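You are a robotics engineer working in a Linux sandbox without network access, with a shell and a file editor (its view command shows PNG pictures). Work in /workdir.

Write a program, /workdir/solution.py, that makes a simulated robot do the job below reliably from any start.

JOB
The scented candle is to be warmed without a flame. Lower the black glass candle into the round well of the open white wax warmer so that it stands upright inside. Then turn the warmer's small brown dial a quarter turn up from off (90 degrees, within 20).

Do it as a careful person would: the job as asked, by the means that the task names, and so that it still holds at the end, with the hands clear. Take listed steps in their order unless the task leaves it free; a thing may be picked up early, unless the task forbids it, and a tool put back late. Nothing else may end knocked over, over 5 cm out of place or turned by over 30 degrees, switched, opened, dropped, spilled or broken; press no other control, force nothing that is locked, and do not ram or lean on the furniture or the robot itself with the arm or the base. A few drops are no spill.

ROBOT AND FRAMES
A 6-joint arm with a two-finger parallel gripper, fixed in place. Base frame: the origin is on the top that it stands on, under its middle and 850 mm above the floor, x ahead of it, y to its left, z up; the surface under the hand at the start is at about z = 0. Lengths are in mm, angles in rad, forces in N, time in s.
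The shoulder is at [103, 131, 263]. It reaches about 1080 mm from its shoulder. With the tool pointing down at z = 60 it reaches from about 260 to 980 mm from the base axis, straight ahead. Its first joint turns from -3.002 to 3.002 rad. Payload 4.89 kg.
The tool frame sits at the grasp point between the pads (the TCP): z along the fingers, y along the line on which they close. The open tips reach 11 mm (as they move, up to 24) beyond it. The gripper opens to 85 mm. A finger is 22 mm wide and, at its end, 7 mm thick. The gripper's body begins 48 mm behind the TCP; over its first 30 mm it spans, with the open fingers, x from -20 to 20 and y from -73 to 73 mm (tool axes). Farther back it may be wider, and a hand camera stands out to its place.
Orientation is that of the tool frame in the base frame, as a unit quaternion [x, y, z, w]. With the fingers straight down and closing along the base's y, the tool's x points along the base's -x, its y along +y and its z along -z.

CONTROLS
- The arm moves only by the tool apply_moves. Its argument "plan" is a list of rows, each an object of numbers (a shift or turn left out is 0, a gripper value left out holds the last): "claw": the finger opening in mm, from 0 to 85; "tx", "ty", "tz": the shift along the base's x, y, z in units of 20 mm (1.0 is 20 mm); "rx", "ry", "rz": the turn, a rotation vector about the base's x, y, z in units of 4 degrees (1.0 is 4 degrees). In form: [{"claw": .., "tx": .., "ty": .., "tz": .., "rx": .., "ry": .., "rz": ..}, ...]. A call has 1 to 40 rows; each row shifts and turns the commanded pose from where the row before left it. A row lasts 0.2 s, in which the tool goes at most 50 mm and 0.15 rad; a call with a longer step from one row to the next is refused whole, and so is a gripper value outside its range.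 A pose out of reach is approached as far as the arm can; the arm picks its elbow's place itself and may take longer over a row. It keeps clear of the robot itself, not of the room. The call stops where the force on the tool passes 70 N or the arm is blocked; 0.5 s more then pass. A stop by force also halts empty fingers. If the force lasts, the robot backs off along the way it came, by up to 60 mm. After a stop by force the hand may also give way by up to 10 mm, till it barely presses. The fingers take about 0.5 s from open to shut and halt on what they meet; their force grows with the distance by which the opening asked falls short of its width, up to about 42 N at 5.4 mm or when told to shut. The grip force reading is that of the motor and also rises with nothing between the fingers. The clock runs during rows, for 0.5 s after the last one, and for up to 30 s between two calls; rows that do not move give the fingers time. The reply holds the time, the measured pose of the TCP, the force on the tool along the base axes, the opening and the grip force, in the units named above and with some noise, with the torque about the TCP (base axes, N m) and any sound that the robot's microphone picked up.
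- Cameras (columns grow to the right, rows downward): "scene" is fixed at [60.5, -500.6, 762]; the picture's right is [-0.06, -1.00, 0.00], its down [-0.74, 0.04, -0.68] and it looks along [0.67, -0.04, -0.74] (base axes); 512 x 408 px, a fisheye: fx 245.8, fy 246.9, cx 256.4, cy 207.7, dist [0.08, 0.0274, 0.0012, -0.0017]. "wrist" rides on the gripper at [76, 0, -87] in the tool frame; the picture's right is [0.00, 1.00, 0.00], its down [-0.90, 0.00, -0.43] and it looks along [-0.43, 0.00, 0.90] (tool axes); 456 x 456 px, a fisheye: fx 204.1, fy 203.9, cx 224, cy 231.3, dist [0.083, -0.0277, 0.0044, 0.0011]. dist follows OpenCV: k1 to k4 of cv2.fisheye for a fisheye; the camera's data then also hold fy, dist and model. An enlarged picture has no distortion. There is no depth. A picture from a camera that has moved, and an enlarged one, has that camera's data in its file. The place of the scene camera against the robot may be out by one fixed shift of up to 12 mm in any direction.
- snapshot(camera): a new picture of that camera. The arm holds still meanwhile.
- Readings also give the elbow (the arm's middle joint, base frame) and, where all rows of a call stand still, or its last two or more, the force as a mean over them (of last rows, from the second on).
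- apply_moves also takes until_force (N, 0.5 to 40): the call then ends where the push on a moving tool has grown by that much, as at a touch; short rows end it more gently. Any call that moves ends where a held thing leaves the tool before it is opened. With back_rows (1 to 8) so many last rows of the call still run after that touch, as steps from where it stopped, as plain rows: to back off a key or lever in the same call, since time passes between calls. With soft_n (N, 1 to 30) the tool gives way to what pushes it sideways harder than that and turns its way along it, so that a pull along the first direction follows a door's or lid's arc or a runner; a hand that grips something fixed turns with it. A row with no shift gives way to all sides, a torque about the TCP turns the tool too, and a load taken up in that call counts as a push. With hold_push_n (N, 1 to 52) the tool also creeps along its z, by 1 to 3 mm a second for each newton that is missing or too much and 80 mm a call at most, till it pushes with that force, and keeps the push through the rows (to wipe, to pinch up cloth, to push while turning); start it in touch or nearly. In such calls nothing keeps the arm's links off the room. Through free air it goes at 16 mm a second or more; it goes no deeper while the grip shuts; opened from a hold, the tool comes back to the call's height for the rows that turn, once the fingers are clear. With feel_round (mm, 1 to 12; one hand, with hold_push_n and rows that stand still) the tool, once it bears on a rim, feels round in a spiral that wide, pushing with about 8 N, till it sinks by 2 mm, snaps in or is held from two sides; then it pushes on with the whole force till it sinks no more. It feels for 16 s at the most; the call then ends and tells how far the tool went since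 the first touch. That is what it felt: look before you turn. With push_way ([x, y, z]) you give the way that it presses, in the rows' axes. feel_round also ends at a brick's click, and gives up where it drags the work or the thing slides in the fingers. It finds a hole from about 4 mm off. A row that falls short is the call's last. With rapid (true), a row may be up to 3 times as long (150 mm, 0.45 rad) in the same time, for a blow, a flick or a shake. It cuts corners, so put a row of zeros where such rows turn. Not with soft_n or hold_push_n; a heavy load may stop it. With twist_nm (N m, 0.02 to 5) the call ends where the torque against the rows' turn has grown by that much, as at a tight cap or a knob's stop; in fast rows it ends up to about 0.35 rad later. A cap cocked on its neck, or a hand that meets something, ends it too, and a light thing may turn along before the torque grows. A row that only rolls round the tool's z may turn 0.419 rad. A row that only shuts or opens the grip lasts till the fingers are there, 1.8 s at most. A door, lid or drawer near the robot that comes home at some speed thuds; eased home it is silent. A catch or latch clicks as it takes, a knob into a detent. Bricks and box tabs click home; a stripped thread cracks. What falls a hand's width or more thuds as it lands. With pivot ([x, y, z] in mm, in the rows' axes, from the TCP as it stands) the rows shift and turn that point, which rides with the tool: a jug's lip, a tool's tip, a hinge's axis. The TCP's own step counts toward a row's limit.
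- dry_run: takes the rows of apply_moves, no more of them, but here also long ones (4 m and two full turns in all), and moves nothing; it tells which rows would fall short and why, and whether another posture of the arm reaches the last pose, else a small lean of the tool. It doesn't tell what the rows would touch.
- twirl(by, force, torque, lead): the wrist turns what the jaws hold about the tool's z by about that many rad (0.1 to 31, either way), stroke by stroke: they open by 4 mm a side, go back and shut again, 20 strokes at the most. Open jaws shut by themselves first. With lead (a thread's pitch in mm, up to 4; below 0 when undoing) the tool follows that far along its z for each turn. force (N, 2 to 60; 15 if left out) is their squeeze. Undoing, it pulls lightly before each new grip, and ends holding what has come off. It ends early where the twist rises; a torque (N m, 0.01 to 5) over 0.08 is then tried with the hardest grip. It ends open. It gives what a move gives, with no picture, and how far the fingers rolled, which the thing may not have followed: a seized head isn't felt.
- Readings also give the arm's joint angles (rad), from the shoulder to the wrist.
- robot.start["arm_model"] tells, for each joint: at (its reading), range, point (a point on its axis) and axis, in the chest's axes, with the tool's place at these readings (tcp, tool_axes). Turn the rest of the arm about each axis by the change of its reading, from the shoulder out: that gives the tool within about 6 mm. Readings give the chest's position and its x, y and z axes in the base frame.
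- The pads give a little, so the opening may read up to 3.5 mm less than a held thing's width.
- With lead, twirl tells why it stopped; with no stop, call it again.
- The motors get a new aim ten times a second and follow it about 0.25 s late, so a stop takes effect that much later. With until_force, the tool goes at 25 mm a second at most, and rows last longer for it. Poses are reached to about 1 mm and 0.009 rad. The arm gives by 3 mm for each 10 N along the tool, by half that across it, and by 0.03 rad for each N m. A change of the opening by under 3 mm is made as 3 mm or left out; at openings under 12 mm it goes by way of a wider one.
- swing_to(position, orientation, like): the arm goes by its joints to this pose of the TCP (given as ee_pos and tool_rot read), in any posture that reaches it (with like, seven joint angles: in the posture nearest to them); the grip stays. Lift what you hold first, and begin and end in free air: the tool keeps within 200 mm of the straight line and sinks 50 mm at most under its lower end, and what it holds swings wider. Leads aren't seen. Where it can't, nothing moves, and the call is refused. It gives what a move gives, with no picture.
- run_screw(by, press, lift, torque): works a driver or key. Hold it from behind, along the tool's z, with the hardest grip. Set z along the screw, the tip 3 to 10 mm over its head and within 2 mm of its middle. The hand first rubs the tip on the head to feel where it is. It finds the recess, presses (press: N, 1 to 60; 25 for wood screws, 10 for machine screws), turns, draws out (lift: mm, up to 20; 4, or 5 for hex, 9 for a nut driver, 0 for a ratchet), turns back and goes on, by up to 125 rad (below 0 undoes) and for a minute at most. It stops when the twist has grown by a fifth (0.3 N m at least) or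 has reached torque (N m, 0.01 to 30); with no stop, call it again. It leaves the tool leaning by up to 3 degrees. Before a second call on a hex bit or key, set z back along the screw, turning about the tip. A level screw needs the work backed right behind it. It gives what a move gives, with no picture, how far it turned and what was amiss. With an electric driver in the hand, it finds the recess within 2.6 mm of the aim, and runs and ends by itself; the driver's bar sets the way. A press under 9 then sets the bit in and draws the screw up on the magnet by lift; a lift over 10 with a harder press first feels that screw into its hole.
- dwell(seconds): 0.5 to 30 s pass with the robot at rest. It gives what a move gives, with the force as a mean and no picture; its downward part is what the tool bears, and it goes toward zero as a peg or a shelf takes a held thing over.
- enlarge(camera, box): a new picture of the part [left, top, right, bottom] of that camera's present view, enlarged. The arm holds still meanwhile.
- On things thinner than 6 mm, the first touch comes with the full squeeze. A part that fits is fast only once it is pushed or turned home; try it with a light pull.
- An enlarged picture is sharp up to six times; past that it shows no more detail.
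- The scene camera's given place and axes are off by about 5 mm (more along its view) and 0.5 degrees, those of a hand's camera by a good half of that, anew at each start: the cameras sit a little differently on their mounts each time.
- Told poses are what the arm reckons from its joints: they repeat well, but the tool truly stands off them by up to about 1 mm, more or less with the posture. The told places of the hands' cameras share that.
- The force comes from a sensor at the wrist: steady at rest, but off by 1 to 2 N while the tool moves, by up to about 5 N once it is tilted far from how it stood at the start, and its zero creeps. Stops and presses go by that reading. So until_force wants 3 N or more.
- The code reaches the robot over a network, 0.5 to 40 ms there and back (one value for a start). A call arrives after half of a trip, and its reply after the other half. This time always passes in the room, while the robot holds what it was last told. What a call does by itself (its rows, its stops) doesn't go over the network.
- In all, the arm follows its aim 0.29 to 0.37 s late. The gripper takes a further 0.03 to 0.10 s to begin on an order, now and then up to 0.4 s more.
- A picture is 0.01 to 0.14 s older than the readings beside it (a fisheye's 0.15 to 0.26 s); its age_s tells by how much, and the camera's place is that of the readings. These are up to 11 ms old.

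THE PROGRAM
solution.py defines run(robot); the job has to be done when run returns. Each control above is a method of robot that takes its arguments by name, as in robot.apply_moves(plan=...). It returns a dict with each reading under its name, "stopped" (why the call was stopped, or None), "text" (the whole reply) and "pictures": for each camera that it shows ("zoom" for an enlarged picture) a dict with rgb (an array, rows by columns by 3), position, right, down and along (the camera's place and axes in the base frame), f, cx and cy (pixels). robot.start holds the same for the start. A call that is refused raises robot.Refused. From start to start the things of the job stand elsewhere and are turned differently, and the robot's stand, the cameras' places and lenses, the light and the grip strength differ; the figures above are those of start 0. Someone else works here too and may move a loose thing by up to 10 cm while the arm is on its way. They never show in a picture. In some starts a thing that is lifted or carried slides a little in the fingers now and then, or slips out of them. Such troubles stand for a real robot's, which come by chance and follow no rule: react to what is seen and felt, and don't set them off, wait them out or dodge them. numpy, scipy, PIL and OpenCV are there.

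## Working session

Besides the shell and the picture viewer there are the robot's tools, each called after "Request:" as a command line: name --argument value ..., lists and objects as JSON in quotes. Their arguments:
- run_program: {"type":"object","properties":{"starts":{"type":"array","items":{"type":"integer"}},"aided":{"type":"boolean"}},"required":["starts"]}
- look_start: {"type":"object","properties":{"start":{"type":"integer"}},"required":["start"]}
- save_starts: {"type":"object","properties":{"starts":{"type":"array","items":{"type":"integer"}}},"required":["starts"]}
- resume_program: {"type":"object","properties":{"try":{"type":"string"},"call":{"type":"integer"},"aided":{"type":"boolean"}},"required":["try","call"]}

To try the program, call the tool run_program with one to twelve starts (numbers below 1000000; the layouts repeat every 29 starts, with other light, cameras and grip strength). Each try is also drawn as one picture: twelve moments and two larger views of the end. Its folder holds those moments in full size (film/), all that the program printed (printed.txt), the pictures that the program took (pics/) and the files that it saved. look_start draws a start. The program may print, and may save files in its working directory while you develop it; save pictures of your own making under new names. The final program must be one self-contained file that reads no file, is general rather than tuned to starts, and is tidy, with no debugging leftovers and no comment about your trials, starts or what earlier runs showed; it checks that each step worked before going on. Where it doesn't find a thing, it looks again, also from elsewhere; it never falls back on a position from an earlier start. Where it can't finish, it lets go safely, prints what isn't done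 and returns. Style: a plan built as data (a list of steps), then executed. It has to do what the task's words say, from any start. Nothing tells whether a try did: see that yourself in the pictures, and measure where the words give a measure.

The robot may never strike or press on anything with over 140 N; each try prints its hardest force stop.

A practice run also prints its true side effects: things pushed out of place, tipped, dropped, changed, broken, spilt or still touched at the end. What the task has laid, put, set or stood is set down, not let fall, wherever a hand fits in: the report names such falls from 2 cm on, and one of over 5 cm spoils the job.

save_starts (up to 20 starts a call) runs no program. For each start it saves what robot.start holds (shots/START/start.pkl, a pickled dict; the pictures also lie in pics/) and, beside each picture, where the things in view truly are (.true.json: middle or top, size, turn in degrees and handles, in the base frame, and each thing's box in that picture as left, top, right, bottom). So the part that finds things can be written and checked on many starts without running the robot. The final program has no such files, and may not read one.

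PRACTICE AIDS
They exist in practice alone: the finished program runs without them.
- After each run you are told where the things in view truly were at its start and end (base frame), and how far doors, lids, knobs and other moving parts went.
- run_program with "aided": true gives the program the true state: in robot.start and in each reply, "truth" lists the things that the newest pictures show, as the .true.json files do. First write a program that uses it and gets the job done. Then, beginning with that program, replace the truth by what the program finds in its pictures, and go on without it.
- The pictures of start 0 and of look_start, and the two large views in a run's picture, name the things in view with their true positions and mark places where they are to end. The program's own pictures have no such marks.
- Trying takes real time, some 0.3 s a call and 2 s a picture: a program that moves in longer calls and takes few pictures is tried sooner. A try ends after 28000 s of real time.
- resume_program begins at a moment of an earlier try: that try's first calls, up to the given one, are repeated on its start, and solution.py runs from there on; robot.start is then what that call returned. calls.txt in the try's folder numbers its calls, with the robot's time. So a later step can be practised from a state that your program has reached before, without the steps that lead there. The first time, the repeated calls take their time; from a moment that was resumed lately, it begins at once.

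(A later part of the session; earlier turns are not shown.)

View /workdir/final_ends.png

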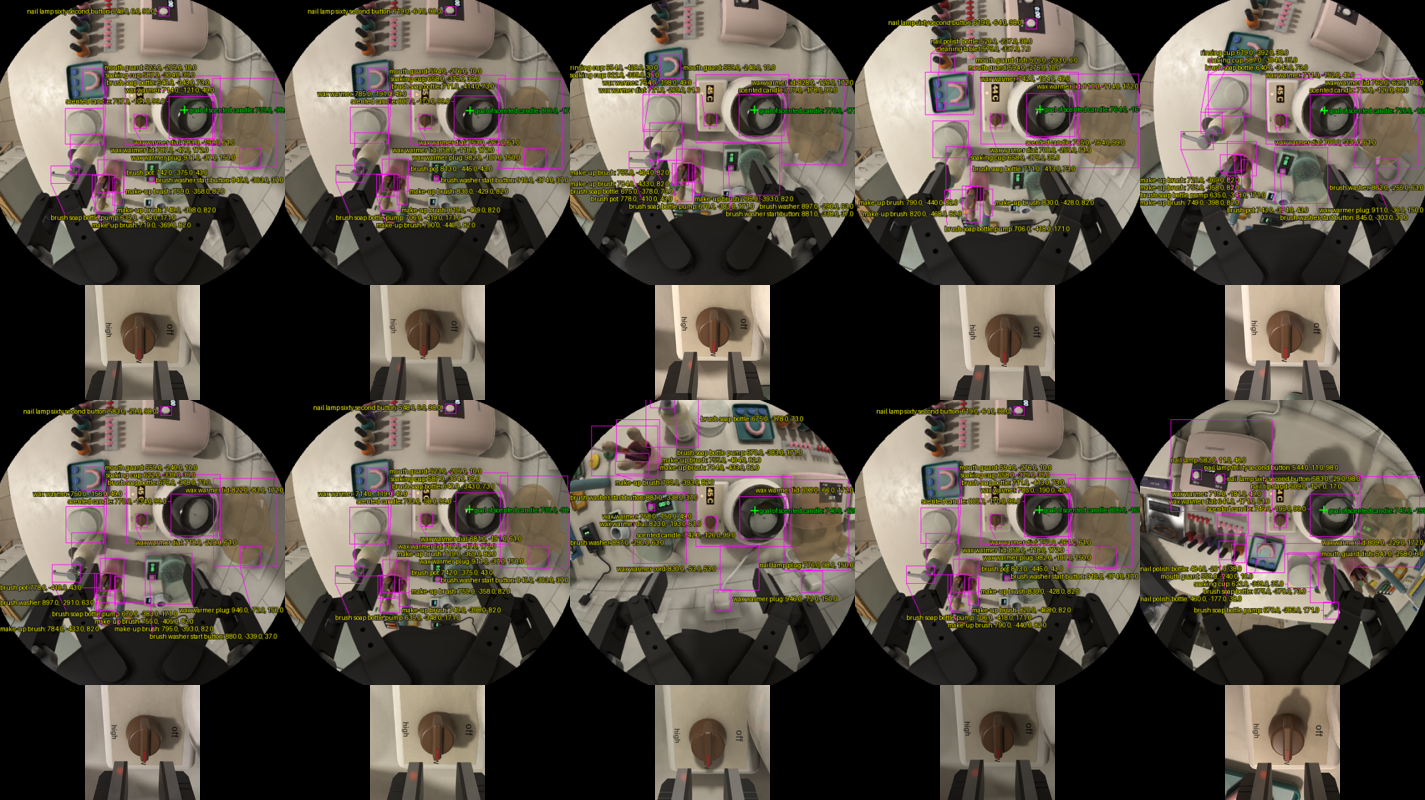

